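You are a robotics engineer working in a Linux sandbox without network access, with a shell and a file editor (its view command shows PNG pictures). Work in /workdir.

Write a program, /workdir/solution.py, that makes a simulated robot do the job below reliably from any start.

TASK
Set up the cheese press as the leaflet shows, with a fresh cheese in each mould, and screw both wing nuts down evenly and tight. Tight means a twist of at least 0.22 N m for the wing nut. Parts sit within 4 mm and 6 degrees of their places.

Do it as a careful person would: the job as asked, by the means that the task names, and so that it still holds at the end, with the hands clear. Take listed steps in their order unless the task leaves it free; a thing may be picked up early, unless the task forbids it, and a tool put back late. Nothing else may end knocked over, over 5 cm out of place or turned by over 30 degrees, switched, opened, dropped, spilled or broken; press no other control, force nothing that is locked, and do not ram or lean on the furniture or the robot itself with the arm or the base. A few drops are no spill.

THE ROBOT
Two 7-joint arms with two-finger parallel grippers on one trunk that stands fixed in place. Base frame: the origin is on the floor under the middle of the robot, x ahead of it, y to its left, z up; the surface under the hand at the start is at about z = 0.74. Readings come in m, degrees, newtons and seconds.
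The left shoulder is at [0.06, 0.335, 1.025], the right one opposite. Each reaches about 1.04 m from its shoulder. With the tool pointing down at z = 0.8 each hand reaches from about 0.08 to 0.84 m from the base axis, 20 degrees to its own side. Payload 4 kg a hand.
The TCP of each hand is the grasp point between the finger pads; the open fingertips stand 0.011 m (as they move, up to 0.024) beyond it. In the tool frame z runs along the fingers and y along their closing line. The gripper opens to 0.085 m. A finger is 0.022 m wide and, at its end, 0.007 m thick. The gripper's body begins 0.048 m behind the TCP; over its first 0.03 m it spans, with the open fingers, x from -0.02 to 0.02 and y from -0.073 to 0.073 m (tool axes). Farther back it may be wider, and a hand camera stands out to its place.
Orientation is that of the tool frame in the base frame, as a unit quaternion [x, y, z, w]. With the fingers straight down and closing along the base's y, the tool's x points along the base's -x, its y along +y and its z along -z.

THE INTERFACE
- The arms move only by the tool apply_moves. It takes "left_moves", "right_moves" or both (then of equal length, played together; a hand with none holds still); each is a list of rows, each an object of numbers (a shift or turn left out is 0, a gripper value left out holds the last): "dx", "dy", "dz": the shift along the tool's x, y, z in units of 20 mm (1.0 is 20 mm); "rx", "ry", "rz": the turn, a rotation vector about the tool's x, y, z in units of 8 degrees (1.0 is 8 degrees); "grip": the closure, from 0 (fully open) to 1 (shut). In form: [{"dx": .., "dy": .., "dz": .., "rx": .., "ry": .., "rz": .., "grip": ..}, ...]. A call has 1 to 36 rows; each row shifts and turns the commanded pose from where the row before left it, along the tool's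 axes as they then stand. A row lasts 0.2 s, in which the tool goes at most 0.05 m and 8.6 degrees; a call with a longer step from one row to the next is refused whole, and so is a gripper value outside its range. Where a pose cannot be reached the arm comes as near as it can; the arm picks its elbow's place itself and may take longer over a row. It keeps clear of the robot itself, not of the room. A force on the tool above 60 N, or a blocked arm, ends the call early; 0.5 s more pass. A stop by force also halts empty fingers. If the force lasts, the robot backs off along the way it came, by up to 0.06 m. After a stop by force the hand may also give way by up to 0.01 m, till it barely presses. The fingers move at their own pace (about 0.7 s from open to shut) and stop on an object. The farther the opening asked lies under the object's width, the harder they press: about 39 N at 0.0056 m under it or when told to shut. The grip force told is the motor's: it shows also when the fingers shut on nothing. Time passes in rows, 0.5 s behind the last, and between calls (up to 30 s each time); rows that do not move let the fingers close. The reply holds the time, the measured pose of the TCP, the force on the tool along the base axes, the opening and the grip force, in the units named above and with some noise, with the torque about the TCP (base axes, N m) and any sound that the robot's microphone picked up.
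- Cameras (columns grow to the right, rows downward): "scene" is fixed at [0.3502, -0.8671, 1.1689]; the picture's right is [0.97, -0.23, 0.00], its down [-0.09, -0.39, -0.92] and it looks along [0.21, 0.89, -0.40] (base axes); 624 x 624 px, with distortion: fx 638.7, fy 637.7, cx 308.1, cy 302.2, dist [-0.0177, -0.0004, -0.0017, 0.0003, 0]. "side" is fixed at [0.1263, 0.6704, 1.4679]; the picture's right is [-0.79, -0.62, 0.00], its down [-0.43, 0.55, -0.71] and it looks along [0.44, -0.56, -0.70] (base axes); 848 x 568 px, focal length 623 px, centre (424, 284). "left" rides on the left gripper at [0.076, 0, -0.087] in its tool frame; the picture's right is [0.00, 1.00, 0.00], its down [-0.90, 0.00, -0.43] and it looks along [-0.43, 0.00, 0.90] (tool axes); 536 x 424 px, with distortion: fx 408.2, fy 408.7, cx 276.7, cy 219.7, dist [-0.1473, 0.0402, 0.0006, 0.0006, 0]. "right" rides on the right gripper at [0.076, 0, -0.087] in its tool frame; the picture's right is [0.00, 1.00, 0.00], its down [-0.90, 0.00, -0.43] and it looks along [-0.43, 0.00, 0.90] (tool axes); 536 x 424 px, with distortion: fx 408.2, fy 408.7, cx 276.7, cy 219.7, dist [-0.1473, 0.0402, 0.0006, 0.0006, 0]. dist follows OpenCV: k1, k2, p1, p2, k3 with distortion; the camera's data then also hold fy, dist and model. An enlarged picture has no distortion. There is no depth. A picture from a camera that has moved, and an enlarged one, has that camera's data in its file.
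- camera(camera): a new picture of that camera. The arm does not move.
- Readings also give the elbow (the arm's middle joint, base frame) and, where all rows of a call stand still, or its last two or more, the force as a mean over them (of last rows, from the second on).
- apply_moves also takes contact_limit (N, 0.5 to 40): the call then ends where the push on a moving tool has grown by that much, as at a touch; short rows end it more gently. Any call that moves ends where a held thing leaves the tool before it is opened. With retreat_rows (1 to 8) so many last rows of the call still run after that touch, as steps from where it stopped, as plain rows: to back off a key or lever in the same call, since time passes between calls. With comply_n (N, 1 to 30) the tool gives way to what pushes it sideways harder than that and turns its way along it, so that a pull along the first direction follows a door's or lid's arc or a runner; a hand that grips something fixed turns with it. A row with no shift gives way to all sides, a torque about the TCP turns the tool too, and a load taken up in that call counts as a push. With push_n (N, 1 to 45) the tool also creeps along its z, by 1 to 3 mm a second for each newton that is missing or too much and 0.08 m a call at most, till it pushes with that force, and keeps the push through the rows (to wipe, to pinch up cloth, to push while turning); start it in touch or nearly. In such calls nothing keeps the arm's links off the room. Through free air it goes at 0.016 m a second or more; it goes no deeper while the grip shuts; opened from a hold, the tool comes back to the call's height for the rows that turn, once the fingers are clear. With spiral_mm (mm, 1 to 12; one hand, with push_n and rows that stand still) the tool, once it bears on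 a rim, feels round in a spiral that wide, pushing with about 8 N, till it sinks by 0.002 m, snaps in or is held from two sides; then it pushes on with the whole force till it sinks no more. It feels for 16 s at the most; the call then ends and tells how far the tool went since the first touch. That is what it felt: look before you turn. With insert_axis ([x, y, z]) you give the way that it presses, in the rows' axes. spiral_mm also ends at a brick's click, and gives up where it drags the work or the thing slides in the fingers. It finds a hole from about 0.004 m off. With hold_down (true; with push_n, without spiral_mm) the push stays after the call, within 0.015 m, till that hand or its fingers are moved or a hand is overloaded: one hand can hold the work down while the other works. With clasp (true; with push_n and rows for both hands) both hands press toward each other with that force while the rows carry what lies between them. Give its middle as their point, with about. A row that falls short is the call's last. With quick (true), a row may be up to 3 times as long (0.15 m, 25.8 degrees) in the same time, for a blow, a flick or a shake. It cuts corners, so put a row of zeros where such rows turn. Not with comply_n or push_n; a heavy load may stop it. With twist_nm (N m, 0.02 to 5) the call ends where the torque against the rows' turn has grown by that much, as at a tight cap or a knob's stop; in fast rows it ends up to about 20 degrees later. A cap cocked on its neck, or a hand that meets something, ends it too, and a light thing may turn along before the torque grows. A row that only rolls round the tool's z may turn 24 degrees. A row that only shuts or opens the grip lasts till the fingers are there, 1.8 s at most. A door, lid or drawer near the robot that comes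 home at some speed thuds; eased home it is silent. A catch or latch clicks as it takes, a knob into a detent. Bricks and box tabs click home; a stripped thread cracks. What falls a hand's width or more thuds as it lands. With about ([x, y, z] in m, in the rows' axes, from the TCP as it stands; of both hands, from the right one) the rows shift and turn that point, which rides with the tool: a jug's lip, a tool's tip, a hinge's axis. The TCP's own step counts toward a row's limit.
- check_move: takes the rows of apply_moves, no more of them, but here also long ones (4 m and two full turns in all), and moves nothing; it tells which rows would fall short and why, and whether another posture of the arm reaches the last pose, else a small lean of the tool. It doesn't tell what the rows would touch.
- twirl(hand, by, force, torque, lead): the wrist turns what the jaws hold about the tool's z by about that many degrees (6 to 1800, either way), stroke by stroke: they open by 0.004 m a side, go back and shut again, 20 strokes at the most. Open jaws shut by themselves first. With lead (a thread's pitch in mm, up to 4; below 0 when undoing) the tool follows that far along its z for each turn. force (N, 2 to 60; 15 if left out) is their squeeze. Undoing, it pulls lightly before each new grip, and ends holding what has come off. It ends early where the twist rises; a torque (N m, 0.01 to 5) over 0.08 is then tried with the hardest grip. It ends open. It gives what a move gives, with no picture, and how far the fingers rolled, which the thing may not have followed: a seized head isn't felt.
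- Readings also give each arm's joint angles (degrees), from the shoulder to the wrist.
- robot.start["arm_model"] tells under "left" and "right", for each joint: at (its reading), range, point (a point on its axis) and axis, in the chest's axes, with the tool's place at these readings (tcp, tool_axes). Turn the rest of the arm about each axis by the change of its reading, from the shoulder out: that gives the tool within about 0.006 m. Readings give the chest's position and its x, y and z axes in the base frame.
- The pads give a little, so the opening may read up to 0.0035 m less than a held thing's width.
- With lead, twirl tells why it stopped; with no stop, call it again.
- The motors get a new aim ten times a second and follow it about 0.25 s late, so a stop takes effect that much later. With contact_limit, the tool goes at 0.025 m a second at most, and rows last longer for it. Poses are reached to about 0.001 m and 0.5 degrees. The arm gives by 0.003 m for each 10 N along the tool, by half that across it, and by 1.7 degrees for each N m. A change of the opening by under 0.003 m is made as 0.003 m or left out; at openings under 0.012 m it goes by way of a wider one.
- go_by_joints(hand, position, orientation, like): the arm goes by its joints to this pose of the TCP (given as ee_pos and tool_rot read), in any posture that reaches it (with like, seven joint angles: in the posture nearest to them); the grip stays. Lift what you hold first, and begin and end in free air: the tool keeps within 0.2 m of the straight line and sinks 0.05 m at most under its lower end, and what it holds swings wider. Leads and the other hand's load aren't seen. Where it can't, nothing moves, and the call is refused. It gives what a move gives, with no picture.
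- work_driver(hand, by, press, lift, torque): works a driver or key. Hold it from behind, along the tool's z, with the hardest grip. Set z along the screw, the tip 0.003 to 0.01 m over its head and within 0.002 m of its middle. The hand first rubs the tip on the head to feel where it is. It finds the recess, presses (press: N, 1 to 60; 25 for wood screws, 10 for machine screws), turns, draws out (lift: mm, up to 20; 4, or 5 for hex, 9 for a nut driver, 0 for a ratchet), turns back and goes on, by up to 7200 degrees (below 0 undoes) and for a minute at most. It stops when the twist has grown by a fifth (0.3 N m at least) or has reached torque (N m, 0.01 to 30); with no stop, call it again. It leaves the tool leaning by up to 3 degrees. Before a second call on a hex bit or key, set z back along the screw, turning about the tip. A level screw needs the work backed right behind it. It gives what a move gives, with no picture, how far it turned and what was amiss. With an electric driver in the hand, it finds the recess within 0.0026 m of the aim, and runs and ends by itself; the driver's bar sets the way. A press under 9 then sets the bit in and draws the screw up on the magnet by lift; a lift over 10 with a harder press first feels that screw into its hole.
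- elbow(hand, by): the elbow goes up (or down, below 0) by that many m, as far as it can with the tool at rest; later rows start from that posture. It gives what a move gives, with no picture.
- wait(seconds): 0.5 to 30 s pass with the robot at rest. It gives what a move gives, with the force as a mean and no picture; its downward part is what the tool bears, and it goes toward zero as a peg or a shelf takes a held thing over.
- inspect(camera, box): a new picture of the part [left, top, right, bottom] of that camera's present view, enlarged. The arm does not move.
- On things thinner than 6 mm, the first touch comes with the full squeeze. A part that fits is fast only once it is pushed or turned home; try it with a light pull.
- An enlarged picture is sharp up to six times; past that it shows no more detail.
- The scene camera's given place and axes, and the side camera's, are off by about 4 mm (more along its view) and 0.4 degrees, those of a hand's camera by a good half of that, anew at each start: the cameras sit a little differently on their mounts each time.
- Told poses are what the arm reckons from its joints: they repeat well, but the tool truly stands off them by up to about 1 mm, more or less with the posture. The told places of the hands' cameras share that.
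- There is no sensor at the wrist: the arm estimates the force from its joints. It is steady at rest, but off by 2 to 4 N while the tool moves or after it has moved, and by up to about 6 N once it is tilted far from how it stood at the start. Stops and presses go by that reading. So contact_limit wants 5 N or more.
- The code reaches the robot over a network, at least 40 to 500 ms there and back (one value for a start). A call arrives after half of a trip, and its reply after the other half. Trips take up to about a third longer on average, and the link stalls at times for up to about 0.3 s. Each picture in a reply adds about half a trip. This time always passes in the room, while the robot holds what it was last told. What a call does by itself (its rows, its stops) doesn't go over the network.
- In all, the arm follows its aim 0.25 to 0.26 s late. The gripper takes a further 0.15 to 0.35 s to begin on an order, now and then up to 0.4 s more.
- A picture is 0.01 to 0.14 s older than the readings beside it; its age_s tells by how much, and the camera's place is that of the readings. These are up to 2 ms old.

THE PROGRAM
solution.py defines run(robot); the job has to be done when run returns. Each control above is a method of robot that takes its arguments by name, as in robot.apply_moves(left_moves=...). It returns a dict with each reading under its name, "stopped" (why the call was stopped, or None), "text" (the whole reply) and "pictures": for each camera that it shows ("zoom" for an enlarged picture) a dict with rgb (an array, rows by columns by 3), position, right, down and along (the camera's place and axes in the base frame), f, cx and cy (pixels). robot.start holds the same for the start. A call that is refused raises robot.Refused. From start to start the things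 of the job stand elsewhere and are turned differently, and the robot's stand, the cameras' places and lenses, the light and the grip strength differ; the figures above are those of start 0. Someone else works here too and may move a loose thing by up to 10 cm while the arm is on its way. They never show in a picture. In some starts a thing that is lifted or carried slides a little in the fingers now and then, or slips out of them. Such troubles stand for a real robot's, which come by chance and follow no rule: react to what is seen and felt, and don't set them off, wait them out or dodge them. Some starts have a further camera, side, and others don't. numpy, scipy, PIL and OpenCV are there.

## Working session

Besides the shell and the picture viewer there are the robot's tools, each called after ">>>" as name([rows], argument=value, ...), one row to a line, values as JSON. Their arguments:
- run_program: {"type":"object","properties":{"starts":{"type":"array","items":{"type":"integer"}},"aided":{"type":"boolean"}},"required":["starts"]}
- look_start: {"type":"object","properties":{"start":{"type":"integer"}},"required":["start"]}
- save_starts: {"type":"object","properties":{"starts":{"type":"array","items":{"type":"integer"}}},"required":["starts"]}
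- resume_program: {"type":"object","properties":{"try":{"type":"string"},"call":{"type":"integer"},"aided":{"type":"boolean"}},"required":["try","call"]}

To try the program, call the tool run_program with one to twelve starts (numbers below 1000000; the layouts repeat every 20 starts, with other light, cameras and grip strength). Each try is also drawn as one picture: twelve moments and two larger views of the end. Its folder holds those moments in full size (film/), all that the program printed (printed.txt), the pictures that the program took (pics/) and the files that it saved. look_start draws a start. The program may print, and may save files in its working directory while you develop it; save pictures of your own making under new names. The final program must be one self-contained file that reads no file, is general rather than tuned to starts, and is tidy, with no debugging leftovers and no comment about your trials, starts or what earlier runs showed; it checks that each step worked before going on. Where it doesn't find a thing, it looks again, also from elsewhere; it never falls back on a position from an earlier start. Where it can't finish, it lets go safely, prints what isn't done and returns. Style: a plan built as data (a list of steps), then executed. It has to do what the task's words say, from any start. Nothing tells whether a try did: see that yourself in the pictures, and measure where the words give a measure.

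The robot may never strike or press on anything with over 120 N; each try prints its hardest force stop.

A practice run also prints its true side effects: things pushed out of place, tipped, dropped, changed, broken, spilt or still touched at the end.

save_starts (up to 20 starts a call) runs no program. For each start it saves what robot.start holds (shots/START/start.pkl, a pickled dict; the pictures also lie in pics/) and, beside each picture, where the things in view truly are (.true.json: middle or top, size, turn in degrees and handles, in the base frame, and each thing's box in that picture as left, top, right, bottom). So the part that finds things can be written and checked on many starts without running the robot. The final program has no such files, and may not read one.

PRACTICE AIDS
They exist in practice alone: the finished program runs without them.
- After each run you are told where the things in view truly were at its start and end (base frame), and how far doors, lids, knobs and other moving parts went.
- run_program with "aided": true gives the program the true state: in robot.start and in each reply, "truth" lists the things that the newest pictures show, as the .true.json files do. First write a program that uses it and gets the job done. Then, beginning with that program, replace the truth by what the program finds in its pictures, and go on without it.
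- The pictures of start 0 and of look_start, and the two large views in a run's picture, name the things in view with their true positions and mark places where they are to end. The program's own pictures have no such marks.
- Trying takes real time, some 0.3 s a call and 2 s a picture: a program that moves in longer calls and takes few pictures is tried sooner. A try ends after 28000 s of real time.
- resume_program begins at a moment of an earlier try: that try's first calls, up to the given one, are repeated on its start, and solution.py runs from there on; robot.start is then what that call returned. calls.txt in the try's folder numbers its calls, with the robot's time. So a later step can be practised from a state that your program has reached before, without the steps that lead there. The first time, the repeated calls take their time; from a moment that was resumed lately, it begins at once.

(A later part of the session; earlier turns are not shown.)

>>> run_program(starts=[1,2,4,5,8,11,14,19], aided=true)

```text
start 1: the program ran to its end; ended at 383 s after 164 calls; force stops 0; side effects: none; picture: runs/028_start1/film.png
truly, at the start (base frame, m): cheese press base middle [0.53, 0.068, 0.819], turned -88.0 degrees; whey pan middle [0.386, 0.236, 0.75], turned -89.0 degrees; draining board middle [0.36, -0.175, 0.758], turned 111.0 degrees; cheese mould middle [0.535, 0.296, 0.765], turned 172.0 degrees; fresh cheese middle [0.353, 0.467, 0.762], turned -154.0 degrees; follower middle [0.622, 0.306, 0.755], turned 160.0 degrees; pusher block middle [0.348, 0.057, 0.755], turned 130.0 degrees; washer middle [0.502, -0.131, 0.759], turned -80.0 degrees; cheese mould middle [0.669, 0.486, 0.765], turned -96.0 degrees; fresh cheese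 middle [0.444, 0.475, 0.762], turned -6.0 degrees; follower middle [0.488, 0.384, 0.755], turned -59.0 degrees; pusher block middle [0.648, -0.149, 0.755], turned 125.0 degrees; washer middle [0.511, -0.18, 0.759], turned -80.0 degrees; crossbar middle [0.74, -0.198, 0.75], turned 78.0 degrees; wing nut middle [0.566, -0.297, 0.749], turned 13.0 degrees; wing nut middle [0.486, -0.355, 0.749], turned -54.0 degrees
truly, at the end (base frame, m): cheese press base middle [0.438, 0.107, 0.819], turned -104.0 degrees; whey pan middle [0.369, 0.35, 0.75], turned -80.0 degrees; draining board middle [0.36, -0.175, 0.758], turned 111.0 degrees; cheese mould middle [0.535, 0.296, 0.765], turned 172.0 degrees; fresh cheese middle [0.353, 0.467, 0.762], turned -154.0 degrees; follower middle [0.622, 0.306, 0.755], turned 160.0 degrees; pusher block middle [0.334, 0.06, 0.755], turned 123.0 degrees; washer middle [0.486, -0.104, 0.742], turned -103.0 degrees; cheese mould middle [0.669, 0.486, 0.765], turned -96.0 degrees; fresh cheese middle [0.444, 0.475, 0.762], turned -6.0 degrees; follower middle [0.488, 0.384, 0.755], turned -59.0 degrees; pusher block middle [0.648, -0.149, 0.755], turned 125.0 degrees; washer middle [0.46, -0.361, 0.759], turned -81.0 degrees; crossbar middle [0.74, -0.199, 0.75], turned 78.0 degrees; wing nut middle [0.41, -0.005, 0.906], turned 129.0 degrees; wing nut middle [0.477, -0.394, 0.749], turned -48.0 degrees
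fit the right wing nut: the wing nut lies 7.3 mm off its place
fit the right wing nut: the wing nut stays 7.4 mm above its place
fit the right wing nut: the rod is not where it was
Giving up: the press is nowhere to be seen. Not done: fit the right wing nut; fit the left wing nut
let go: the wing nut slipped out of the fingers

start 2: the program ran to its end; ended at 264 s after 105 calls; force stops 0; side effects: none; picture: runs/028_start2/film.png
truly, at the start (base frame, m): cheese press base middle [0.474, -0.035, 0.819], turned -96.0 degrees; whey pan middle [0.299, 0.045, 0.75], turned -90.0 degrees; draining board middle [0.307, -0.166, 0.758], turned 89.0 degrees; cheese mould middle [0.311, 0.257, 0.765], turned -106.0 degrees; fresh cheese middle [0.393, 0.357, 0.762], turned 109.0 degrees; follower middle [0.489, 0.19, 0.755], turned 48.0 degrees; pusher block middle [0.474, -0.408, 0.755], turned -87.0 degrees; washer middle [0.527, -0.241, 0.759], turned -113.0 degrees; cheese mould middle [0.276, 0.362, 0.765], turned 90.0 degrees; fresh cheese middle [0.407, 0.279, 0.762], turned 85.0 degrees; follower middle [0.552, 0.284, 0.755], turned 106.0 degrees; pusher block middle [0.36, -0.302, 0.755], turned -19.0 degrees; washer middle [0.507, -0.287, 0.759], turned -113.0 degrees; crossbar middle [0.613, -0.092, 0.75], turned -95.0 degrees; wing nut middle [0.283, -0.335, 0.749], turned 80.0 degrees; wing nut middle [0.397, -0.415, 0.749], turned 42.0 degrees
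truly, at the end (base frame, m): cheese press base middle [0.477, -0.038, 0.819], turned -98.0 degrees; whey pan middle [0.299, 0.045, 0.75], turned -90.0 degrees; draining board middle [0.307, -0.166, 0.758], turned 89.0 degrees; cheese mould middle [0.311, 0.257, 0.765], turned -106.0 degrees; fresh cheese middle [0.393, 0.357, 0.762], turned 109.0 degrees; follower middle [0.489, 0.19, 0.755], turned 48.0 degrees; pusher block middle [0.474, -0.408, 0.755], turned -87.0 degrees; washer middle [0.527, -0.241, 0.759], turned -113.0 degrees; cheese mould middle [0.276, 0.362, 0.765], turned 90.0 degrees; fresh cheese middle [0.407, 0.279, 0.762], turned 85.0 degrees; follower middle [0.552, 0.284, 0.755], turned 106.0 degrees; pusher block middle [0.36, -0.302, 0.755], turned -19.0 degrees; washer middle [0.507, -0.287, 0.759], turned -113.0 degrees; crossbar middle [0.613, -0.092, 0.75], turned -95.0 degrees; wing nut middle [0.461, -0.152, 0.906], turned -126.0 degrees; wing nut middle [0.38, -0.228, 0.748], turned 25.0 degrees
fit the left wing nut: the wing nut is not where it was
fit the left wing nut: the right arm fell 102 mm short
fit the left wing nut: the right arm fell 34 mm short
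fit the left wing nut: the right arm fell 34 mm short
fit the left wing nut: the right arm fell 34 mm short
fit the left wing nut: the right arm fell 34 mm short
fit the left wing nut: the right arm fell 35 mm short
fit the left wing nut: the right arm fell 34 mm short
fit the left wing nut: the right arm fell 34 mm short
fit the left wing nut: the right arm fell 35 mm short
fit the left wing nut: the right arm fell 34 mm short
fit the left wing nut: the right arm fell 34 mm short
Giving up: it went wrong 12 times. Not done: fit the left wing nut

start 4: the program ran to its end; ended at 320 s after 138 calls; force stops 0; side effects: none; picture: runs/028_start4/film.png
truly, at the start (base frame, m): cheese press base middle [0.554, 0.148, 0.819], turned -91.0 degrees; whey pan middle [0.368, 0.219, 0.75], turned -94.0 degrees; draining board middle [0.353, 0.02, 0.758], turned -92.0 degrees; cheese mould middle [0.339, 0.42, 0.765], turned 32.0 degrees; fresh cheese middle [0.646, 0.488, 0.762], turned 122.0 degrees; follower middle [0.648, 0.385, 0.755], turned 67.0 degrees; pusher block middle [0.344, -0.165, 0.755], turned -163.0 degrees; washer middle [0.505, -0.076, 0.759], turned -75.0 degrees; cheese mould middle [0.47, 0.489, 0.765], turned 74.0 degrees; fresh cheese middle [0.557, 0.524, 0.762], turned 154.0 degrees; follower middle [0.456, 0.376, 0.755], turned -20.0 degrees; pusher block middle [0.509, -0.233, 0.755], turned -22.0 degrees; washer middle [0.518, -0.125, 0.759], turned -75.0 degrees; crossbar middle [0.625, -0.226, 0.75], turned -104.0 degrees; wing nut middle [0.42, -0.13, 0.749], turned -26.0 degrees; wing nut middle [0.364, -0.288, 0.749], turned -90.0 degrees
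truly, at the end (base frame, m): cheese press base middle [0.558, 0.146, 0.819], turned -93.0 degrees; whey pan middle [0.368, 0.219, 0.75], turned -94.0 degrees; draining board middle [0.353, 0.02, 0.758], turned -92.0 degrees; cheese mould middle [0.339, 0.42, 0.765], turned 32.0 degrees; fresh cheese middle [0.646, 0.488, 0.762], turned 122.0 degrees; follower middle [0.648, 0.385, 0.755], turned 67.0 degrees; pusher block middle [0.344, -0.165, 0.755], turned -163.0 degrees; washer middle [0.505, -0.076, 0.759], turned -75.0 degrees; cheese mould middle [0.47, 0.489, 0.765], turned 74.0 degrees; fresh cheese middle [0.557, 0.524, 0.762], turned 154.0 degrees; follower middle [0.456, 0.376, 0.755], turned -20.0 degrees; pusher block middle [0.509, -0.233, 0.755], turned -22.0 degrees; washer middle [0.518, -0.125, 0.759], turned -75.0 degrees; crossbar middle [0.625, -0.226, 0.75], turned -104.0 degrees; wing nut middle [0.552, 0.031, 0.906], turned -121.0 degrees; wing nut middle [0.564, 0.261, 0.906], turned -166.0 degrees
fit the left wing nut: the wing nut is not where it was
The press is set up and both wing nuts are tight.

start 5: the program ran to its end; ended at 494 s after 216 calls; force stops 1, the hardest at 74 N; side effects: none; picture: runs/028_start5/film.png
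truly, at the start (base frame, m): cheese press base middle [0.558, -0.029, 0.819], turned -92.0 degrees; whey pan middle [0.388, 0.141, 0.75], turned -89.0 degrees; draining board middle [0.383, -0.117, 0.758], turned -75.0 degrees; cheese mould middle [0.548, 0.17, 0.765], turned 96.0 degrees; fresh cheese middle [0.64, 0.201, 0.762], turned 85.0 degrees; follower middle [0.433, 0.381, 0.755], turned -46.0 degrees; pusher block middle [0.398, -0.399, 0.755], turned -44.0 degrees; washer middle [0.409, -0.257, 0.759], turned -105.0 degrees; cheese mould middle [0.348, 0.289, 0.765], turned -84.0 degrees; fresh cheese middle [0.506, 0.279, 0.762], turned 66.0 degrees; follower middle [0.594, 0.352, 0.755], turned 125.0 degrees; pusher block middle [0.513, -0.327, 0.755], turned 165.0 degrees; washer middle [0.396, -0.305, 0.759], turned -105.0 degrees; crossbar middle [0.653, -0.361, 0.75], turned 56.0 degrees; wing nut middle [0.316, -0.293, 0.749], turned -77.0 degrees; wing nut middle [0.359, -0.489, 0.749], turned 79.0 degrees
truly, at the end (base frame, m): cheese press base middle [0.526, -0.156, 0.819], turned -51.0 degrees; whey pan middle [0.375, 0.152, 0.75], turned -94.0 degrees; draining board middle [0.358, -0.135, 0.758], turned -58.0 degrees; cheese mould middle [0.548, 0.17, 0.765], turned 96.0 degrees; fresh cheese middle [0.64, 0.201, 0.762], turned 85.0 degrees; follower middle [0.433, 0.381, 0.755], turned -46.0 degrees; pusher block middle [0.398, -0.399, 0.755], turned -44.0 degrees; washer middle [0.409, -0.257, 0.759], turned -105.0 degrees; cheese mould middle [0.348, 0.289, 0.765], turned -84.0 degrees; fresh cheese middle [0.506, 0.279, 0.762], turned 66.0 degrees; follower middle [0.594, 0.352, 0.755], turned 125.0 degrees; pusher block middle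 [0.513, -0.327, 0.755], turned 165.0 degrees; washer middle [0.396, -0.305, 0.759], turned -105.0 degrees; crossbar middle [0.653, -0.361, 0.75], turned 56.0 degrees; wing nut middle [0.316, -0.293, 0.749], turned -77.0 degrees; wing nut middle [0.598, -0.246, 0.906], turned 87.0 degrees
fit the right wing nut: the wing nut lies 10.9 mm off its place
fit the right wing nut: the wing nut stays 4.8 mm above its place
fit the right wing nut: the wing nut stays 11.3 mm above its place
fit the right wing nut: the wing nut stays 11.5 mm above its place
fit the right wing nut: the wing nut stays 9.7 mm above its place
fit the right wing nut: the wing nut slipped out of the fingers
GUARD

start 8: the program ran to its end; ended at 435 s after 198 calls; force stops 0; side effects: none; picture: runs/028_start8/film.png
truly, at the start (base frame, m): cheese press base middle [0.566, -0.047, 0.819], turned -91.0 degrees; whey pan middle [0.389, 0.075, 0.75], turned -88.0 degrees; draining board middle [0.417, -0.142, 0.758], turned -97.0 degrees; cheese mould middle [0.471, 0.374, 0.765], turned 168.0 degrees; fresh cheese middle [0.571, 0.375, 0.762], turned 151.0 degrees; follower middle [0.699, 0.075, 0.755], turned -3.0 degrees; pusher block middle [0.463, -0.321, 0.755], turned 146.0 degrees; washer middle [0.581, -0.259, 0.759], turned -103.0 degrees; cheese mould middle [0.376, 0.347, 0.765], turned -1.0 degrees; fresh cheese middle [0.471, 0.273, 0.762], turned -169.0 degrees; follower middle [0.59, 0.227, 0.755], turned 84.0 degrees; pusher block middle [0.745, -0.363, 0.755], turned -29.0 degrees; washer middle [0.57, -0.307, 0.759], turned -103.0 degrees; crossbar middle [0.695, -0.139, 0.75], turned 81.0 degrees; wing nut middle [0.373, -0.282, 0.749], turned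 42.0 degrees; wing nut middle [0.376, -0.446, 0.749], turned 14.0 degrees
truly, at the end (base frame, m): cheese press base middle [0.544, -0.199, 0.83], turned -101.0 degrees; whey pan middle [0.382, 0.077, 0.75], turned -91.0 degrees; draining board middle [0.416, -0.143, 0.758], turned -97.0 degrees; cheese mould middle [0.471, 0.374, 0.765], turned 168.0 degrees; fresh cheese middle [0.571, 0.375, 0.762], turned 151.0 degrees; follower middle [0.699, 0.075, 0.755], turned -3.0 degrees; pusher block middle [0.446, -0.315, 0.755], turned 154.0 degrees; washer middle [0.581, -0.257, 0.76], turned -107.0 degrees; cheese mould middle [0.376, 0.347, 0.765], turned -1.0 degrees; fresh cheese middle [0.471, 0.273, 0.762], turned -169.0 degrees; follower middle [0.59, 0.227, 0.755], turned 84.0 degrees; pusher block middle [0.745, -0.363, 0.755], turned -29.0 degrees; washer middle [0.573, -0.307, 0.759], turned -103.0 degrees; crossbar middle [0.695, -0.139, 0.75], turned 81.0 degrees; wing nut middle [0.535, -0.33, 0.792], turned -158.0 degrees; wing nut middle [0.376, -0.446, 0.749], turned 14.0 degrees
fit the right wing nut: the wing nut lies 11.7 mm off its place
fit the right wing nut: the wing nut stays 5.9 mm above its place
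fit the right wing nut: the rod is not where it was
fit the right wing nut: the wing nut is not where it was
GUARD

start 11: the program ran to its end; ended at 473 s after 198 calls; force stops 1, the hardest at 68 N; side effects: none; picture: runs/028_start11/film.png
truly, at the start (base frame, m): cheese press base middle [0.505, 0.063, 0.819], turned -89.0 degrees; whey pan middle [0.365, 0.159, 0.75], turned -90.0 degrees; draining board middle [0.37, -0.04, 0.758], turned -90.0 degrees; cheese mould middle [0.38, 0.329, 0.765], turned 79.0 degrees; fresh cheese middle [0.464, 0.28, 0.762], turned -160.0 degrees; follower middle [0.617, 0.263, 0.755], turned -171.0 degrees; pusher block middle [0.291, -0.075, 0.755], turned 1.0 degrees; washer middle [0.491, -0.185, 0.759], turned -99.0 degrees; cheese mould middle [0.375, 0.463, 0.765], turned 19.0 degrees; fresh cheese middle [0.497, 0.361, 0.762], turned 101.0 degrees; follower middle [0.594, 0.428, 0.755], turned -6.0 degrees; pusher block middle [0.336, -0.187, 0.755], turned 100.0 degrees; washer middle [0.483, -0.235, 0.759], turned -99.0 degrees; crossbar middle [0.762, -0.141, 0.75], turned 2.0 degrees; wing nut middle [0.537, -0.317, 0.749], turned -11.0 degrees; wing nut middle [0.416, -0.3, 0.749], turned 1.0 degrees
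truly, at the end (base frame, m): cheese press base middle [0.568, -0.148, 0.83], turned -59.0 degrees; whey pan middle [0.35, 0.164, 0.75], turned -84.0 degrees; draining board middle [0.37, -0.04, 0.758], turned -90.0 degrees; cheese mould middle [0.38, 0.329, 0.765], turned 79.0 degrees; fresh cheese middle [0.464, 0.28, 0.762], turned -160.0 degrees; follower middle [0.617, 0.263, 0.755], turned -171.0 degrees; pusher block middle [0.291, -0.075, 0.755], turned 1.0 degrees; washer middle [0.491, -0.186, 0.759], turned -99.0 degrees; cheese mould middle [0.375, 0.463, 0.765], turned 19.0 degrees; fresh cheese middle [0.497, 0.361, 0.762], turned 101.0 degrees; follower middle [0.594, 0.428, 0.755], turned -6.0 degrees; pusher block middle [0.336, -0.187, 0.755], turned 100.0 degrees; washer middle [0.483, -0.235, 0.759], turned -99.0 degrees; crossbar middle [0.763, -0.135, 0.75], turned 2.0 degrees; wing nut middle [0.618, -0.247, 0.923], turned -93.0 degrees; wing nut middle [0.416, -0.3, 0.749], turned 1.0 degrees
fit the right wing nut: the wing nut lies 13.6 mm off its place
fit the right wing nut: the wing nut stays 7.5 mm above its place
fit the right wing nut: the wing nut stays 5.7 mm above its place
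fit the right wing nut: the wing nut stays 4.8 mm above its place
fit the right wing nut: the wing nut stays 9.4 mm above its place
fit the right wing nut: the wing nut slipped out of the fingers
GUARD

start 14: the program ran to its end; ended at 442 s after 198 calls; force stops 0; side effects: cp nut0 is still touched; picture: runs/028_start14/film.png
truly, at the start (base frame, m): cheese press base middle [0.611, -0.036, 0.819], turned -88.0 degrees; whey pan middle [0.45, 0.108, 0.75], turned -100.0 degrees; draining board middle [0.457, -0.122, 0.758], turned -86.0 degrees; cheese mould middle [0.569, 0.187, 0.765], turned 65.0 degrees; fresh cheese middle [0.57, 0.403, 0.762], turned -108.0 degrees; follower middle [0.689, 0.203, 0.755], turned 2.0 degrees; pusher block middle [0.746, -0.349, 0.755], turned -58.0 degrees; washer middle [0.57, -0.241, 0.759], turned -105.0 degrees; cheese mould middle [0.441, 0.347, 0.765], turned -56.0 degrees; fresh cheese middle [0.536, 0.285, 0.762], turned 173.0 degrees; follower middle [0.704, 0.346, 0.755], turned 151.0 degrees; pusher block middle [0.648, -0.397, 0.755], turned 52.0 degrees; washer middle [0.557, -0.29, 0.759], turned -105.0 degrees; crossbar middle [0.743, -0.144, 0.75], turned 96.0 degrees; wing nut middle [0.455, -0.298, 0.749], turned -19.0 degrees; wing nut middle [0.821, -0.189, 0.749], turned 103.0 degrees
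truly, at the end (base frame, m): cheese press base middle [0.615, -0.061, 0.849], turned -55.0 degrees; whey pan middle [0.439, 0.114, 0.75], turned -106.0 degrees; draining board middle [0.457, -0.122, 0.758], turned -86.0 degrees; cheese mould middle [0.569, 0.187, 0.765], turned 65.0 degrees; fresh cheese middle [0.57, 0.403, 0.762], turned -108.0 degrees; follower middle [0.689, 0.203, 0.755], turned 2.0 degrees; pusher block middle [0.746, -0.349, 0.755], turned -58.0 degrees; washer middle [0.57, -0.238, 0.762], turned -106.0 degrees; cheese mould middle [0.441, 0.347, 0.765], turned -56.0 degrees; fresh cheese middle [0.536, 0.285, 0.762], turned 173.0 degrees; follower middle [0.704, 0.346, 0.755], turned 151.0 degrees; pusher block middle [0.648, -0.397, 0.755], turned 52.0 degrees; washer middle [0.557, -0.29, 0.759], turned -105.0 degrees; crossbar middle [0.75, -0.146, 0.75], turned 95.0 degrees; wing nut middle [0.667, -0.136, 0.961], turned 55.0 degrees; wing nut middle [0.821, -0.189, 0.749], turned 103.0 degrees
fit the right wing nut: the wing nut lies 11.3 mm off its place
fit the right wing nut: the wing nut lies 7.6 mm off its place
fit the right wing nut: the wing nut stays 4.4 mm above its place
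fit the right wing nut: the wing nut stays 10.9 mm above its place
fit the right wing nut: the wing nut stays 16.4 mm above its place
fit the right wing nut: the wing nut stays 15.6 mm above its place
GUARD

start 19: the program ran to its end; ended at 430 s after 188 calls; force stops 0; side effects: none; picture: runs/028_start19/film.png
truly, at the start (base frame, m): cheese press base middle [0.512, 0.06, 0.819], turned -92.0 degrees; whey pan middle [0.343, 0.154, 0.75], turned -89.0 degrees; draining board middle [0.37, -0.04, 0.758], turned -90.0 degrees; cheese mould middle [0.333, 0.337, 0.765], turned 63.0 degrees; fresh cheese middle [0.425, 0.415, 0.762], turned 165.0 degrees; follower middle [0.648, 0.044, 0.755], turned -137.0 degrees; pusher block middle [0.309, -0.167, 0.755], turned -174.0 degrees; washer middle [0.467, -0.18, 0.759], turned -95.0 degrees; cheese mould middle [0.638, 0.268, 0.765], turned 160.0 degrees; fresh cheese middle [0.662, 0.367, 0.762], turned 164.0 degrees; follower middle [0.443, 0.498, 0.755], turned -16.0 degrees; pusher block middle [0.538, -0.132, 0.755], turned 145.0 degrees; washer middle [0.462, -0.23, 0.759], turned -95.0 degrees; crossbar middle [0.683, -0.21, 0.75], turned -81.0 degrees; wing nut middle [0.373, -0.299, 0.749], turned -147.0 degrees; wing nut middle [0.523, -0.405, 0.749], turned -51.0 degrees
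truly, at the end (base frame, m): cheese press base middle [0.585, -0.176, 0.84], turned -104.0 degrees; whey pan middle [0.343, 0.154, 0.75], turned -89.0 degrees; draining board middle [0.37, -0.04, 0.758], turned -90.0 degrees; cheese mould middle [0.333, 0.337, 0.765], turned 63.0 degrees; fresh cheese middle [0.425, 0.415, 0.762], turned 165.0 degrees; follower middle [0.648, 0.044, 0.755], turned -137.0 degrees; pusher block middle [0.309, -0.167, 0.755], turned -174.0 degrees; washer middle [0.467, -0.18, 0.759], turned -95.0 degrees; cheese mould middle [0.638, 0.268, 0.765], turned 160.0 degrees; fresh cheese middle [0.662, 0.367, 0.762], turned 164.0 degrees; follower middle [0.443, 0.498, 0.755], turned -16.0 degrees; pusher block middle [0.533, -0.132, 0.755], turned 144.0 degrees; washer middle [0.462, -0.23, 0.759], turned -95.0 degrees; crossbar middle [0.691, -0.216, 0.75], turned -85.0 degrees; wing nut middle [0.648, -0.131, 0.752], turned -130.0 degrees; wing nut middle [0.565, -0.299, 0.912], turned -89.0 degrees
fit the right wing nut: the wing nut lies 13.7 mm off its place
fit the right wing nut: the wing nut is not where it was
fit the right wing nut: the wing nut lies 16.7 mm off its place
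fit the right wing nut: the right arm fell 14 mm short
fit the right wing nut: the right arm fell 14 mm short
fit the right wing nut: the right arm fell 12 mm short
fit the right wing nut: the right arm fell 12 mm short
fit the right wing nut: the right arm fell 11 mm short
fit the right wing nut: the right arm fell 10 mm short
fit the right wing nut: the right arm fell 10 mm short
fit the right wing nut: the right arm fell 11 mm short
fit the right wing nut: the wing nut slipped out of the fingers
Giving up: it went wrong 12 times. Not done: fit the right wing nut; fit the left wing nut
let go: the wing nut slipped out of the fingers
let go: the right arm fell 186 mm short
```

```bash
cd /workdir; grep -h -A14 "PULL air" runs/028_start8/log.txt | head -48 | cut -c1-260; echo; for s in 1 2 4 5 11 14 19; do grep -h -m3 "WRIGGLE\|SCREW\|PULL on" runs/028_start$s/log.txt | cut -c1-300; done
```

```text
58 140s PULL air -1.4 0.8:-1.3 1.6:-1.5 1.5:-1.5 2.5:-2.0 3.5:-2.2 back 0.5:-0.9 [0.901, 0.74]
59 150s WRIGGLE (-8.5 -5.6 -6.4) nut z 895.0 [ 2.3 -7.3  4.6] ['the right tool went since the first touch: [-0.006, -0.0062, -0.0006]']
60 154s SCREW (-8.4 -4.5 -7.1) nut z 894.3 [ 3.8 -5.3  2.7]
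67 164s PULL on 2.7 -0.1:2.7 -0.1:2.7 -0.1:0.8 0.1:-1.0 0.2:-2.0 back -0.1:3.0 [0.894, 0.74]
68 164s    #17 check_hold wing nut q 0.79 seen 0.60 doubt 0.45 dist 133 moved (0.0 -0.0 -0.0) (-0.0 -0.0 0.5) err(-0.6 -0.5 -0.1) dyaw 0.7 tilt 0.5/0
68 164s    #17 check_hold wing nut q 0.79 seen 0.60 doubt 0.57 dist 133 moved (0.0 -0.0 -0.0) (0.0 -0.0 0.6) err(-0.6 -0.5 -0.1) dyaw 0.7 tilt 0.5/0
72 168s    #18 confirm wing nut q 0.76 seen 0.64 doubt 0.60 dist 156 moved (-0.6 -0.3 -0.3) (0.0 0.0 -0.2) err(-0.6 -0.3 -0.2) dyaw 0.5 tilt 0.0/0
72 168s TROUBLE Trouble the wing nut lies 11.7 mm off its place
73 170s  pick wing nut right cost 0.1 (554 -167 920) yaw 134 lean 0 -> (565 -162 921) yaw -105 lean 0 fine
75 173s    #19 locate wing nut q 0.78 seen 0.64 doubt 0.13 dist 162 moved (0.3 -0.3 0.0) (0.0 0.0 -0.1) err(-0.4 -0.6 -0.2) dyaw 0.4 tilt 0.0/0
76 177s    feel off (-0.3 0.4 -0.5) rot (0.4 0.1 -0.0) F [-0.2  0.7 -0.5]
78 180s    grasp True 0.0476 [ 0.3  1.  -1.7] [(0, [0.894, 0.917])]
79 181s    held 0.0476 37.8
81 186s    #20 check_hold wing nut q 0.45 seen 0.62 doubt 0.56 dist 132 moved (0.6 1.0 -0.6) (-0.4 0.1 -5.3) err(0.2 0.9 1.5) dyaw -4.7 tilt 0.6/7
81 186s    #20 check_hold wing nut q 0.47 seen 0.62 doubt 0.78 dist 132 moved (0.1 -0.5 -2.9) (0.2 -0.0 -5.5) err(-0.3 -0.7 -0.9) dyaw -4.9 tilt 0.8/7
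--
90 201s PULL air 2.6 -1.3:-0.6 -0.9:-2.1 -0.5:-2.5 -0.4:-2.4 0.6:-3.4 back -1.1:-0.7 [0.899, 0.74]
91 217s WRIGGLE (2.3 1.6 -1.6) nut z 901.4 [-0.4  5.  -4.5] ['the right tool went since the first touch: [0.0025, 0.0017, -0.0015]']
92 221s SCREW (1.8 1.4 -1.1) nut z 902.0 [-1.  -3.  -2.1]
99 231s PULL on -1.4 0.3:-2.0 1.2:-3.5 1.9:-3.1 2.6:-3.3 3.0:-3.8 back 1.0:-1.5 [0.9, 0.74]
100 231s    #21 check_hold wing nut q 0.69 seen 0.62 doubt 0.51 dist 132 moved (-0.3 0.6 -1.1) (0.4 0.6 4.5) err(-0.5 -0.6 1.4) dyaw -0.9 tilt 1.2/1
100 231s    #21 check_hold wing nut q 0.77 seen 0.61 doubt 0.59 dist 132 moved (-1.1 1.4 -2.8) (0.5 0.7 4.8) err(-1.2 0.2 -0.3) dyaw -0.6 tilt 1.1/1
100 231s TROUBLE Trouble the wing nut stays 5.9 mm above its place
103 238s    #22 check_hold wing nut q 0.45 seen 0.62 doubt 0.55 dist 135 moved (0.2 -0.7 -0.0) (0.4 -0.1 -3.8) err(0.0 -0.8 0.0) dyaw -5.1 tilt 1.2/7
103 238s    #22 check_hold wing nut q 0.47 seen 0.61 doubt 0.78 dist 135 moved (-0.1 -1.2 -1.4) (1.6 -0.4 -4.0) err(-0.4 -1.6 -1.3) dyaw -5.3 tilt 2.4/7
103 238s    #22 locate rod q 0.32 seen 2.02 doubt 0.34 dist 134 moved (6.7 2.7 0.0) (0.0 0.0 0.0) err(-0.6 29.5 0.0)
103 238s    #22 locate rod q 0.34 seen 2.02 doubt 0.27 dist 134 moved (13.8 2.8 0.0) (0.0 0.0 0.0) err(6.5 29.6 0.0)
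103 238s TROUBLE Missing the rod is not where it was
108 249s  stock base:NONE
125 279s  stock base:(12.8 -2.5 -12.5)
127 289s    #33 check_hold wing nut q 0.32 seen 0.64 doubt 0.56 dist 136 moved (-1.1 -1.7 0.5) (-0.2 0.2 -4.8) err(0.1 -0.3 -0.0) dyaw -12.6 tilt 0.3/37
--
136 302s PULL air -1.9 -0.1:-1.8 1.3:-2.9 2.2:-2.5 2.9:-2.3 3.9:-2.7 back 1.0:-1.9 [0.894, 0.74]
137 312s    stop stopped in row 2 (right hand): it sank and bears again, or is held from two sides F [0.2, 0.7, 1.0] Tz -0.03
137 312s WRIGGLE (1.1 2.4 -61.6) nut z 839.7 [0.2 0.7 1. ] ['the right tool went since the first touch: [0.001, 0.0022, -0.0121]']
138 316s SCREW (4.6 1.3 -63.6) nut z 837.7 [-2.7 -5.5  6.6]
145 326s PULL on 5.4 0.1:3.4 0.1:2.4 0.3:0.9 0.3:0.7 0.5:-0.8 back -0.1:3.9 [0.83, 0.74]
146 326s    #34 check_hold wing nut q 0.42 seen 0.56 doubt 0.58 dist 137 moved (0.1 -0.3 -0.0) (0.5 0.2 2.1) err(-1.3 -0.1 1.0) dyaw -1.7 tilt 1.7/22
146 326s    #34 check_hold wing nut q 0.73 seen 0.57 doubt 0.94 dist 137 moved (-1.4 2.7 0.1) (15.3 7.2 -0.1) err(-1.4 -0.0 0.6) dyaw -3.3 tilt 17.2/22
150 331s    #35 confirm wing nut q 0.22 seen 0.66 doubt 0.57 dist 117 moved (1.8 -2.1 1.5) (0.0 0.0 -5.5) err(5.7 2.0 115.6) dyaw -5.8 tilt 0.0/12
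150 331s TROUBLE Missing the wing nut is not where it was
154 338s  stock wing n:NONE
172 371s  stock wing n:NONE
190 412s  stock wing n:NONE
199 435s GUARD

58 157s WRIGGLE (-3.7 -8.9 -6.9) nut z 894.2 [ 1.  -7.2  2.3] ['the right tool went since the first touch: [-0.0038, -0.0079, -0.0012]']
59 161s SCREW (-3.8 -8.8 -7.6) nut z 893.5 [-1.3 -6.3  2.6]
66 171s PULL on 2.0 0.0:0.7 0.0:0.0 0.0:-1.5 0.0:-3.0 0.6:-4.1 back 0.0:-0.1 [0.894, 0.74]
62 174s WRIGGLE (-1.2 -3.0 -6.8) nut z 894.6 [-2.5 -2.6  1.6] ['the right tool went since the first touch: [-0.0003, -0.0027, -0.0001]']
63 179s SCREW (-0.2 -4.9 -7.2) nut z 894.2 [-1.4 -3.9  1.1]
70 190s PULL on 1.2 0.0:0.8 0.1:-1.1 0.4:-2.0 0.4:-3.1 2.1:-3.5 back 0.1:-1.1 [0.894, 0.74]
58 147s WRIGGLE (0.3 -4.0 -6.1) nut z 894.9 [ 1.5 -1.9  0.4] ['the right tool went since the first touch: [0.0004, -0.0035, -0.0014]']
59 151s SCREW (0.9 -5.4 -6.1) nut z 894.9 [-1.3 -2.5  3. ]
66 161s PULL on 2.8 0.0:1.5 0.0:-0.1 0.0:-0.2 0.0:-1.6 0.0:-3.4 back 0.0:0.7 [0.894, 0.74]
76 195s WRIGGLE (-4.4 -8.8 -6.8) nut z 894.2 [-0.2 -1.1  4.7] ['the right tool went since the first touch: [-0.0039, -0.0089, -0.0003]']
77 198s SCREW (-4.7 -7.8 -7.2) nut z 893.8 [ 1.  -2.2  2.9]
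84 209s PULL on 3.0 0.0:1.5 0.0:-0.3 -0.4:-3.3 -0.4:-3.3 0.1:-6.0 back -0.4:1.0 [0.74, 0.894]
70 193s WRIGGLE (-8.3 -9.8 -8.8) nut z 892.2 [ 5.4 -1.4  5.8] ['the right tool went since the first touch: [-0.008, -0.0086, -0.0023]']
71 197s SCREW (-8.7 -8.5 -9.2) nut z 891.8 [4.2 0.4 4.7]
78 208s PULL on 4.6 0.1:3.0 0.1:1.6 0.1:1.5 0.1:-2.0 0.1:-2.4 back 0.1:3.6 [0.894, 0.74]
58 157s WRIGGLE (-8.4 -2.7 -5.1) nut z 896.1 [ 5.4 -2.5  5.1] ['the right tool went since the first touch: [-0.0071, -0.0029, 0.0015]']
59 161s SCREW (-9.1 -1.7 -6.4) nut z 894.8 [ 4.1 -2.5  4.8]
66 171s PULL on 5.0 0.1:4.0 0.1:2.2 0.2:0.8 0.2:0.7 0.6:0.2 back 0.1:3.2 [0.894, 0.74]
58 153s WRIGGLE (-4.4 -9.2 -6.8) nut z 894.6 [1.5 3.  5. ] ['the right tool went since the first touch: [-0.0048, -0.0093, -0.0006]']
59 157s SCREW (-5.8 -7.9 -6.4) nut z 895.0 [0.  4.5 2.9]
66 167s PULL on 3.1 -0.1:1.3 -0.1:1.5 0.0:0.0 0.2:-1.2 1.4:1.2 back 1.4:7.0 [0.896, 0.74]
```

```bash
cd /workdir && for s in 1 2 4 5 8 11 14 19; do echo "== $s"; awk -v s=$s '/PULL air/{if(s!=2&&s!=4)exit} {print}' runs/028_start$s/log.txt | grep -v "pads\|feel off\|   held\|stock base\|DONE\|rod q\|PULL\|SCREW\|WRIGG" | awk '!(/check_hold/ && p ~ /check_hold/ && $3==q) {print} {p=$0;q=$3}' | sed 's/wing nut //; s/seen [0-9.]* doubt [0-9.]* dist [0-9]* //' | cut -c1-150 | head -34; done
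```

```text
== 1
28 49s  pick right cost 11.6 (567 -302 763) yaw 103 lean 10 -> (601 -298 767) yaw 150 lean 52 table
30 86s    #12 locate q 0.74 moved (0.6 -0.9 0.0) (-0.0 0.1 0.3) err(0.5 0.6 -0.0) dyaw 0.3 tilt 90.0/90
30 86s    #12 locate q 0.44 moved (-2.0 2.0 0.0) (0.0 0.0 5.4) err(-1.3 3.9 -1.7) dyaw 5.4 tilt 119.5/90
33 94s    grasp True 0.0481 [-1.5 -0.5  4.2] [(90, [0.74, 0.758])]
36 99s    #13 check_hold q 0.83 moved (0.4 -0.2 -0.5) (0.1 -0.2 0.4) err(-0.5 0.5 -0.0) dyaw -0.4 tilt 27.7/28
38 104s    #14 check_hold q 0.81 moved (0.1 -0.0 -0.0) (-0.1 -0.1 0.0) err(-0.0 -0.1 -0.4) dyaw 0.1 tilt 27.6/28
40 107s  pick right cost 0.1 (604 -299 766) yaw 150 lean 0 -> (538 -47 921) yaw -88 lean 0 fine
42 112s    #15 locate q 0.83 moved (-1.6 2.6 0.0) (0.0 0.0 0.6) err(-0.4 1.3 0.5) dyaw -0.2 tilt 0.0/0
45 119s    grasp True 0.0477 [0.3 0.5 0.8] [(1, [0.74, 0.763])]
48 127s    #16 check_hold q 0.77 moved (0.0 -0.7 -0.6) (-0.5 -0.0 -0.5) err(-1.2 0.9 -0.8) dyaw -0.1 tilt 0.4/1
== 2
28 56s  pick right cost 12.2 (293 -336 764) yaw 170 lean 40 -> (380 189 763) yaw -90 lean 51 table
30 92s    #12 locate q 0.80 moved (0.1 -0.3 0.0) (-0.7 0.1 1.2) err(1.8 0.1 -0.0) dyaw 0.8 tilt 90.0/90
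30 92s    #12 locate q 0.38 moved (0.1 -0.1 0.0) (-0.0 -0.0 0.5) err(1.7 0.2 -1.7) dyaw 0.2 tilt 119.5/90
30 92s    replan 0.064 0.0
30 92s  pick right cost 11.5 (293 -336 764) yaw 171 lean 40 -> (430 -254 769) yaw -90 lean 22 table
32 95s    #13 locate q 0.78 moved (-0.1 0.1 0.0) (-0.3 0.0 -0.5) err(1.7 0.1 0.0) dyaw 0.4 tilt 90.0/90
32 95s    #13 locate q 0.41 moved (-1.3 -1.2 0.0) (-0.0 0.0 5.7) err(0.5 -0.1 -1.7) dyaw 6.6 tilt 119.5/90
36 106s    grasp True 0.0481 [-1.6 -0.5  2.6] [(90, [0.74, 0.758])]
39 114s    #14 check_hold q 0.85 moved (0.0 -0.5 -1.1) (0.5 0.1 0.2) err(0.9 0.5 1.0) dyaw 0.1 tilt 27.4/28
41 119s    #15 check_hold q 0.86 moved (0.0 -0.1 -0.5) (-0.0 0.0 0.0) err(0.1 0.5 1.1) dyaw 0.1 tilt 28.0/29
43 123s  pick right cost 0.3 (430 -250 766) yaw 90 lean 0 -> (463 -150 921) yaw -96 lean 0 fine
45 132s    #16 locate q 0.86 moved (0.5 -3.9 0.0) (0.0 0.0 0.3) err(-0.0 -1.1 0.5) dyaw 0.4 tilt 0.0/0
48 140s    grasp True 0.0477 [-1.5 -0.3  0.8] [(0, [0.74, 0.763])]
52 151s    #17 check_hold q 0.75 moved (-0.1 -1.1 -0.3) (-0.3 0.0 -0.1) err(0.7 0.4 -0.1) dyaw -0.0 tilt 0.2/0
62 174s    stop stopped in row 2 (right hand): it sank and bears again, or is held from two sides F [-2.5, -2.6, 1.6] Tz -0.02
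71 190s    #18 check_hold q 0.81 moved (-0.4 0.3 -0.1) (0.1 0.2 -0.1) err(1.1 -0.3 -0.4) dyaw -0.1 tilt 0.4/0
75 196s    #19 confirm q 0.83 moved (0.9 -0.3 -1.0) (0.0 0.0 -0.1) err(0.9 0.1 -0.9) dyaw -0.2 tilt 0.0/0
75 196s    #19 locate q 0.81 moved (1.3 -0.6 0.0) (0.0 0.0 -0.1) err(1.4 -0.2 0.1) dyaw -0.2 tilt 0.0/0
75 196s  pick right cost 20.8 (402 -418 762) yaw 132 lean 0 -> (434 -250 762) yaw 180 lean 0 table
77 203s    #20 locate q 0.74 moved (-1.4 -0.5 0.0) (0.4 -0.5 0.2) err(0.9 -0.4 0.0) dyaw 0.2 tilt 90.0/90
77 203s    #20 locate q 0.52 moved (-1.8 0.5 0.0) (-0.0 0.0 0.4) err(0.5 0.6 -1.7) dyaw 0.5 tilt 119.5/90
80 212s    grasp True 0.0477 [-0.6 -0.1  2.7] [(90, [0.74, 0.758])]
83 220s    #21 check_hold q 0.83 moved (-1.0 -0.0 -0.3) (0.0 -0.0 -0.0) err(1.3 -0.3 -0.8) dyaw 0.2 tilt 90.0/90
85 225s    #22 check_hold q 0.83 moved (-0.1 0.0 -0.2) (0.0 -0.1 -0.0) err(0.9 -0.6 -0.2) dyaw 0.2 tilt 89.9/90
87 229s  pick right cost 11.6 (439 -249 764) yaw -180 lean 40 -> (430 -254 769) yaw -90 lean 22 table
89 233s    #23 locate q 0.82 moved (2.7 2.8 0.0) (-17.1 -0.1 1.3) err(2.4 -0.4 -0.0) dyaw 0.5 tilt 90.2/90
89 233s    #23 locate q 0.36 moved (1.5 4.5 0.0) (0.0 0.0 -8.4) err(1.0 -0.4 -1.7) dyaw -9.1 tilt 119.5/90
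92 242s    grasp False 0.0051 [-1.3  0.5  4.3] [(84, [0.736, 0.79])]
93 244s TROUBLE Missing the is not where it was
94 248s TROUBLE Trouble the right arm fell 102 mm short
95 249s TROUBLE Trouble the right arm fell 34 mm short
96 250s TROUBLE Trouble the right arm fell 34 mm short
97 252s TROUBLE Trouble the right arm fell 34 mm short
98 253s TROUBLE Trouble the right arm fell 34 mm short
== 4
28 50s  pick right cost 11.8 (419 -130 764) yaw -116 lean 20 -> (437 -150 764) yaw 180 lean 42 table
30 85s    #12 locate q 0.74 moved (0.1 -1.9 0.0) (-0.9 -1.9 -0.1) err(0.2 -0.1 -0.0) dyaw 0.0 tilt 90.0/90
30 85s    #12 locate q 0.38 moved (-0.0 -1.9 0.0) (0.0 0.0 0.1) err(0.2 -0.1 -1.7) dyaw 0.2 tilt 119.5/90
33 93s    grasp True 0.0479 [-0.4 -1.7  1.7] [(90, [0.74, 0.758])]
36 99s    #13 check_hold q 0.77 moved (0.2 0.1 0.4) (-0.1 -0.5 0.2) err(1.0 1.1 0.1) dyaw 0.3 tilt 28.7/29
38 103s    #14 check_hold q 0.79 moved (-0.3 -0.0 0.1) (-0.2 0.1 0.4) err(0.7 1.1 1.0) dyaw 1.2 tilt 27.8/28
40 107s  pick right cost 0.2 (429 -151 766) yaw -180 lean 0 -> (553 33 921) yaw -91 lean 0 fine
42 110s    #15 locate q 0.85 moved (5.2 -0.4 0.0) (0.0 0.0 -3.3) err(0.4 1.0 0.5) dyaw -0.2 tilt 0.0/0
45 118s    grasp True 0.0476 [ 0.6  0.  -1.3] [(0, [0.74, 0.763])]
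48 126s    #16 check_hold q 0.75 moved (-0.1 -0.9 0.3) (-0.3 0.0 -0.0) err(0.3 -0.5 0.7) dyaw 0.3 tilt 0.4/0
58 147s    stop stopped in row 2 (right hand): it sank and bears again, or is held from two sides F [1.5, -1.9, 0.4] Tz 0.04
67 161s    #17 check_hold q 0.78 moved (-0.3 0.2 0.1) (0.3 0.4 0.2) err(0.4 0.7 0.5) dyaw 0.7 tilt 0.3/0
71 166s    #18 confirm q 0.79 moved (0.2 0.9 -0.6) (0.0 0.0 0.0) err(-0.0 1.1 -0.5) dyaw 0.7 tilt 0.0/0
71 166s    #18 locate q 0.78 moved (0.5 0.8 0.0) (0.0 0.0 0.0) err(0.2 1.0 0.1) dyaw 0.7 tilt 0.0/0
71 166s  pick right cost 21.2 (360 -285 762) yaw -180 lean 0 -> (427 -298 762) yaw 150 lean 0 table
73 173s    #19 locate q 0.72 moved (0.5 -1.9 0.0) (0.6 0.0 -0.8) err(0.3 1.1 0.0) dyaw -0.7 tilt 90.0/90
73 173s    #19 locate q 0.35 moved (-0.8 -0.2 0.0) (-0.0 0.0 3.5) err(-0.8 2.0 -1.7) dyaw 3.6 tilt 119.5/90
76 181s    grasp True 0.0479 [ 0.6 -0.9  2.2] [(90, [0.739, 0.759])]
79 185s    #20 check_hold q 0.75 moved (-0.1 0.2 0.2) (-0.0 -0.1 -0.0) err(0.8 0.5 0.9) dyaw 0.4 tilt 90.1/90
80 190s    stop stopped in row 18 (right hand): CONTACT F [0.2, 0.0, -0.2] Tz -0.02
81 190s    #21 check_hold q 0.77 moved (0.2 -0.1 0.3) (-0.1 -0.3 -0.0) err(1.1 0.1 0.7) dyaw 0.9 tilt 89.9/90
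83 193s  pick right cost 12.6 (424 -296 763) yaw -30 lean 10 -> (578 -54 767) yaw -120 lean 52 table
85 200s    #22 locate q 0.73 moved (0.7 1.8 0.0) (-13.9 8.1 -0.5) err(0.2 -0.5 -0.0) dyaw 0.3 tilt 90.1/90
85 200s    #22 locate q 0.45 moved (3.9 1.9 0.0) (0.0 0.0 6.3) err(3.0 -1.5 -1.7) dyaw 7.1 tilt 119.5/90
88 208s    grasp False 0.0 [-1.6 -2.4  9. ] [(0, [0.74, 0.763])]
89 210s TROUBLE Missing the is not where it was
94 221s  stock wing n:(0.4 2.1 0.5)
94 221s  pick right cost 10.3 (459 -301 766) yaw -87 lean 0 -> (430 -100 766) yaw -150 lean 0 table
96 230s    #25 locate q 0.81 moved (0.0 -2.6 0.0) (0.0 0.0 -0.0) err(0.4 -0.5 0.5) dyaw -0.1 tilt 0.0/0
99 238s    grasp True 0.0476 [ 0.4 -0.4 -1.4] [(0, [0.74, 0.763])]
102 243s    #26 check_hold q 0.83 moved (-0.6 -0.3 -0.2) (-0.2 0.3 -0.3) err(0.7 -0.1 -0.1) dyaw 0.2 tilt 0.4/0
104 248s    #27 check_hold q 0.81 moved (0.2 0.1 0.4) (-0.0 0.0 -0.1) err(0.6 0.7 -0.1) dyaw 0.2 tilt 0.4/0
106 250s  pick left cost 0.4 (430 -100 766) yaw -150 lean 0 -> (555 263 921) yaw -136 lean 0 fine
109 264s    #28 locate q 0.81 moved (0.1 -0.1 0.0) (0.0 0.0 0.3) err(0.3 -0.3 0.5) dyaw 0.4 tilt 0.0/0
== 5
46 110s  stock wing n:(-0.1 1.4 -1.7)
46 110s  pick right cost 11.5 (366 -490 763) yaw 169 lean 10 -> (626 -252 767) yaw -150 lean 52 table
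48 124s    #20 locate q 0.72 moved (-0.1 -1.9 0.0) (-0.6 0.1 0.8) err(0.7 -1.1 -0.0) dyaw 0.5 tilt 90.0/90
48 124s    #20 locate q 0.47 moved (-3.0 -0.5 0.0) (0.0 -0.0 -2.1) err(-2.3 -0.1 -1.7) dyaw -2.4 tilt 119.5/90
51 131s    grasp True 0.048 [-0.7 -1.6  0.5] [(90, [0.74, 0.758])]
54 137s    #21 check_hold q 0.83 moved (0.3 0.2 -0.5) (-0.1 -0.8 -0.9) err(0.6 -3.4 -0.4) dyaw -0.7 tilt 27.5/28
56 142s    #22 check_hold q 0.79 moved (-0.1 -0.1 0.0) (-0.1 0.1 -0.1) err(0.7 -2.9 0.3) dyaw -0.3 tilt 28.2/29
58 145s  pick right cost 0.1 (630 -250 766) yaw -150 lean 0 -> (553 -143 921) yaw -92 lean 0 fine
60 150s    #23 locate q 0.77 moved (-0.5 1.5 0.0) (0.0 0.0 1.3) err(0.2 -1.2 0.5) dyaw 0.1 tilt 0.0/0
63 157s    grasp True 0.0477 [-1.2 -0.9  0.3] [(0, [0.74, 0.763])]
66 164s    #24 check_hold q 0.72 moved (-0.0 0.1 -0.5) (-0.4 0.0 0.2) err(0.7 -1.0 0.3) dyaw 0.2 tilt 0.6/0
== 8
28 46s  pick right cost 11.8 (380 -288 764) yaw 132 lean 40 -> (380 -296 769) yaw 90 lean 22 table
30 83s    #12 locate q 0.80 moved (-1.1 -0.8 0.0) (0.2 -0.2 0.2) err(-0.0 -0.4 0.0) dyaw 0.4 tilt 90.0/90
30 83s    #12 locate q 0.32 moved (-2.5 -0.8 0.0) (-0.0 -0.0 5.5) err(-0.8 0.3 -1.7) dyaw 5.7 tilt 119.5/90
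34 91s    grasp True 0.048 [ 1.1 -0.7 -1.3] [(90, [0.74, 0.758])]
37 99s    #13 check_hold q 0.86 moved (0.1 0.3 -0.6) (-0.5 0.1 -0.3) err(-1.3 0.2 0.1) dyaw 0.1 tilt 27.3/28
39 103s    #14 check_hold q 0.87 moved (0.0 -0.1 0.0) (-0.1 -0.0 0.1) err(-1.0 0.1 0.5) dyaw 0.1 tilt 27.9/28
41 106s  pick right cost 0.6 (380 -301 766) yaw -90 lean 0 -> (565 -161 921) yaw -105 lean 0 fine
43 114s    #15 locate q 0.85 moved (0.3 1.8 0.0) (0.0 0.0 0.0) err(-0.1 -0.8 0.5) dyaw 0.0 tilt 0.0/0
46 121s    grasp True 0.0476 [-0.5 -0.2  2.9] [(0, [0.74, 0.763])]
49 127s    #16 check_hold q 0.69 moved (-0.0 0.2 -0.0) (0.1 -0.0 -0.1) err(-0.2 -0.7 -0.5) dyaw 0.5 tilt 0.3/0
== 11
28 53s  pick right cost 20.8 (537 -319 762) yaw -102 lean 0 -> (652 -2 762) yaw -150 lean 0 table
30 91s    #12 locate q 0.74 moved (-1.8 -0.7 0.0) (-0.3 -1.2 1.5) err(-0.8 0.7 0.0) dyaw 0.7 tilt 90.0/90
30 91s    #12 locate q 0.30 moved (-2.0 -1.4 0.0) (0.0 0.0 1.1) err(-1.1 0.1 -1.7) dyaw 0.3 tilt 119.5/90
33 99s    grasp True 0.048 [-0.1 -0.1  3.4] [(90, [0.74, 0.758])]
36 104s    #13 check_hold q 0.83 moved (-0.4 -0.2 -0.2) (0.0 -0.1 0.0) err(-0.3 1.2 0.5) dyaw 0.0 tilt 90.2/90
38 109s    #14 check_hold q 0.80 moved (0.1 0.1 0.2) (-0.0 0.0 -0.0) err(-0.0 1.3 0.6) dyaw 0.0 tilt 90.2/90
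40 113s  pick right cost 11.6 (653 -1 764) yaw -150 lean 20 -> (580 -293 764) yaw -90 lean 42 table
42 116s    #15 locate q 0.62 moved (-1.5 2.4 0.0) (-9.4 -5.4 -0.4) err(-1.0 1.4 -0.0) dyaw -0.5 tilt 90.0/90
42 116s    #15 locate q 0.41 moved (-1.3 -0.2 0.0) (0.0 -0.0 -7.8) err(-1.3 -0.0 -1.7) dyaw -7.9 tilt 119.5/90
45 125s    grasp True 0.0468 [ 0.1 -2.1  1.9] [(90, [0.733, 0.764])]
48 132s    #16 check_hold q 0.74 moved (-0.1 -0.3 -0.3) (-0.0 -6.6 12.4) err(-0.2 1.2 -0.2) dyaw -2.3 tilt 27.8/28
50 137s    #17 check_hold q 0.79 moved (0.1 0.0 -0.1) (0.1 -0.7 1.2) err(0.1 1.3 0.1) dyaw -0.6 tilt 28.1/28
52 141s  pick right cost 0.2 (582 -300 766) yaw -89 lean 0 -> (505 -52 921) yaw -89 lean 0 fine
54 146s    #18 locate q 0.77 moved (0.4 1.2 0.0) (0.0 0.0 1.7) err(-1.1 0.8 0.5) dyaw -0.1 tilt 0.0/0
57 154s    grasp True 0.0476 [-0.3 -0.2  1. ] [(0, [0.74, 0.763])]
60 160s    #19 check_hold q 0.70 moved (-0.1 -0.8 -0.1) (-0.4 -0.0 0.3) err(-1.0 0.4 -0.2) dyaw 0.2 tilt 0.3/1
== 14
28 48s  pick right cost 11.8 (450 -305 763) yaw 72 lean 10 -> (651 -252 767) yaw -150 lean 52 table
30 86s    #12 locate q 0.63 moved (1.1 0.0 0.0) (-0.1 -0.4 -2.0) err(-2.5 -1.0 -0.0) dyaw -1.0 tilt 90.0/90
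30 86s    #12 locate q 0.44 moved (1.0 3.2 0.0) (-0.0 0.0 1.2) err(-2.0 2.1 -1.7) dyaw 2.1 tilt 119.5/90
33 93s    grasp True 0.0481 [0.4 0.4 3.3] [(91, [0.74, 0.758])]
36 101s    #13 check_hold q 0.76 moved (0.2 0.2 -1.3) (0.2 -0.6 -0.2) err(-1.8 -0.4 -1.4) dyaw -0.4 tilt 27.7/28
38 106s    #14 check_hold q 0.78 moved (-0.1 -0.0 -0.3) (-0.1 0.3 0.0) err(-1.2 0.0 -1.6) dyaw 0.2 tilt 28.4/29
40 108s  pick right cost 0.1 (654 -251 766) yaw -150 lean 0 -> (613 -152 921) yaw -103 lean 0 fine
42 113s    #15 locate q 0.72 moved (-3.1 -4.7 0.0) (0.0 0.0 2.0) err(-0.8 -1.4 0.5) dyaw 0.1 tilt 0.0/0
45 120s    grasp True 0.0475 [-0.8 -0.3  0.9] [(0, [0.74, 0.763])]
48 126s    #16 check_hold q 0.54 moved (0.2 -0.2 -0.3) (-0.3 0.1 -3.2) err(-0.7 -1.2 -1.2) dyaw -3.5 tilt 0.3/5
== 19
28 49s  pick right cost 11.8 (364 -289 762) yaw 124 lean 50 -> (581 -250 772) yaw 180 lean 12 table
30 86s    #12 locate q 0.66 moved (1.0 -1.1 0.0) (-1.1 1.6 -1.5) err(-0.8 -0.6 -0.0) dyaw -0.6 tilt 90.0/90
30 86s    #12 locate q 0.55 moved (1.0 -1.9 0.0) (-0.0 0.0 -2.4) err(-0.5 -1.5 -1.7) dyaw -1.5 tilt 119.5/90
33 94s    grasp True 0.0479 [ 0.6 -1.5  0.9] [(90, [0.74, 0.758])]
36 100s    #13 check_hold q 0.70 moved (0.6 0.0 -0.1) (-0.4 -0.1 0.8) err(-1.6 -0.0 -1.0) dyaw 0.7 tilt 28.1/28
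38 104s    #14 check_hold q 0.69 moved (0.2 0.0 0.1) (0.2 -0.0 -0.3) err(-1.5 0.2 -1.1) dyaw -0.2 tilt 28.3/28
40 107s  pick right cost 0.1 (580 -250 766) yaw 180 lean 0 -> (508 -53 921) yaw -92 lean 0 fine
42 110s    #15 locate q 0.76 moved (2.1 1.0 0.0) (0.0 0.0 0.6) err(-1.3 0.5 0.5) dyaw -0.6 tilt 0.0/0
45 118s    grasp True 0.0476 [-0.2 -0.1  0.7] [(0, [0.74, 0.763])]
48 125s    #16 check_hold q 0.57 moved (-0.2 -0.1 -0.4) (-0.5 0.0 3.8) err(-0.9 -1.2 -1.9) dyaw 3.8 tilt 0.5/5
```

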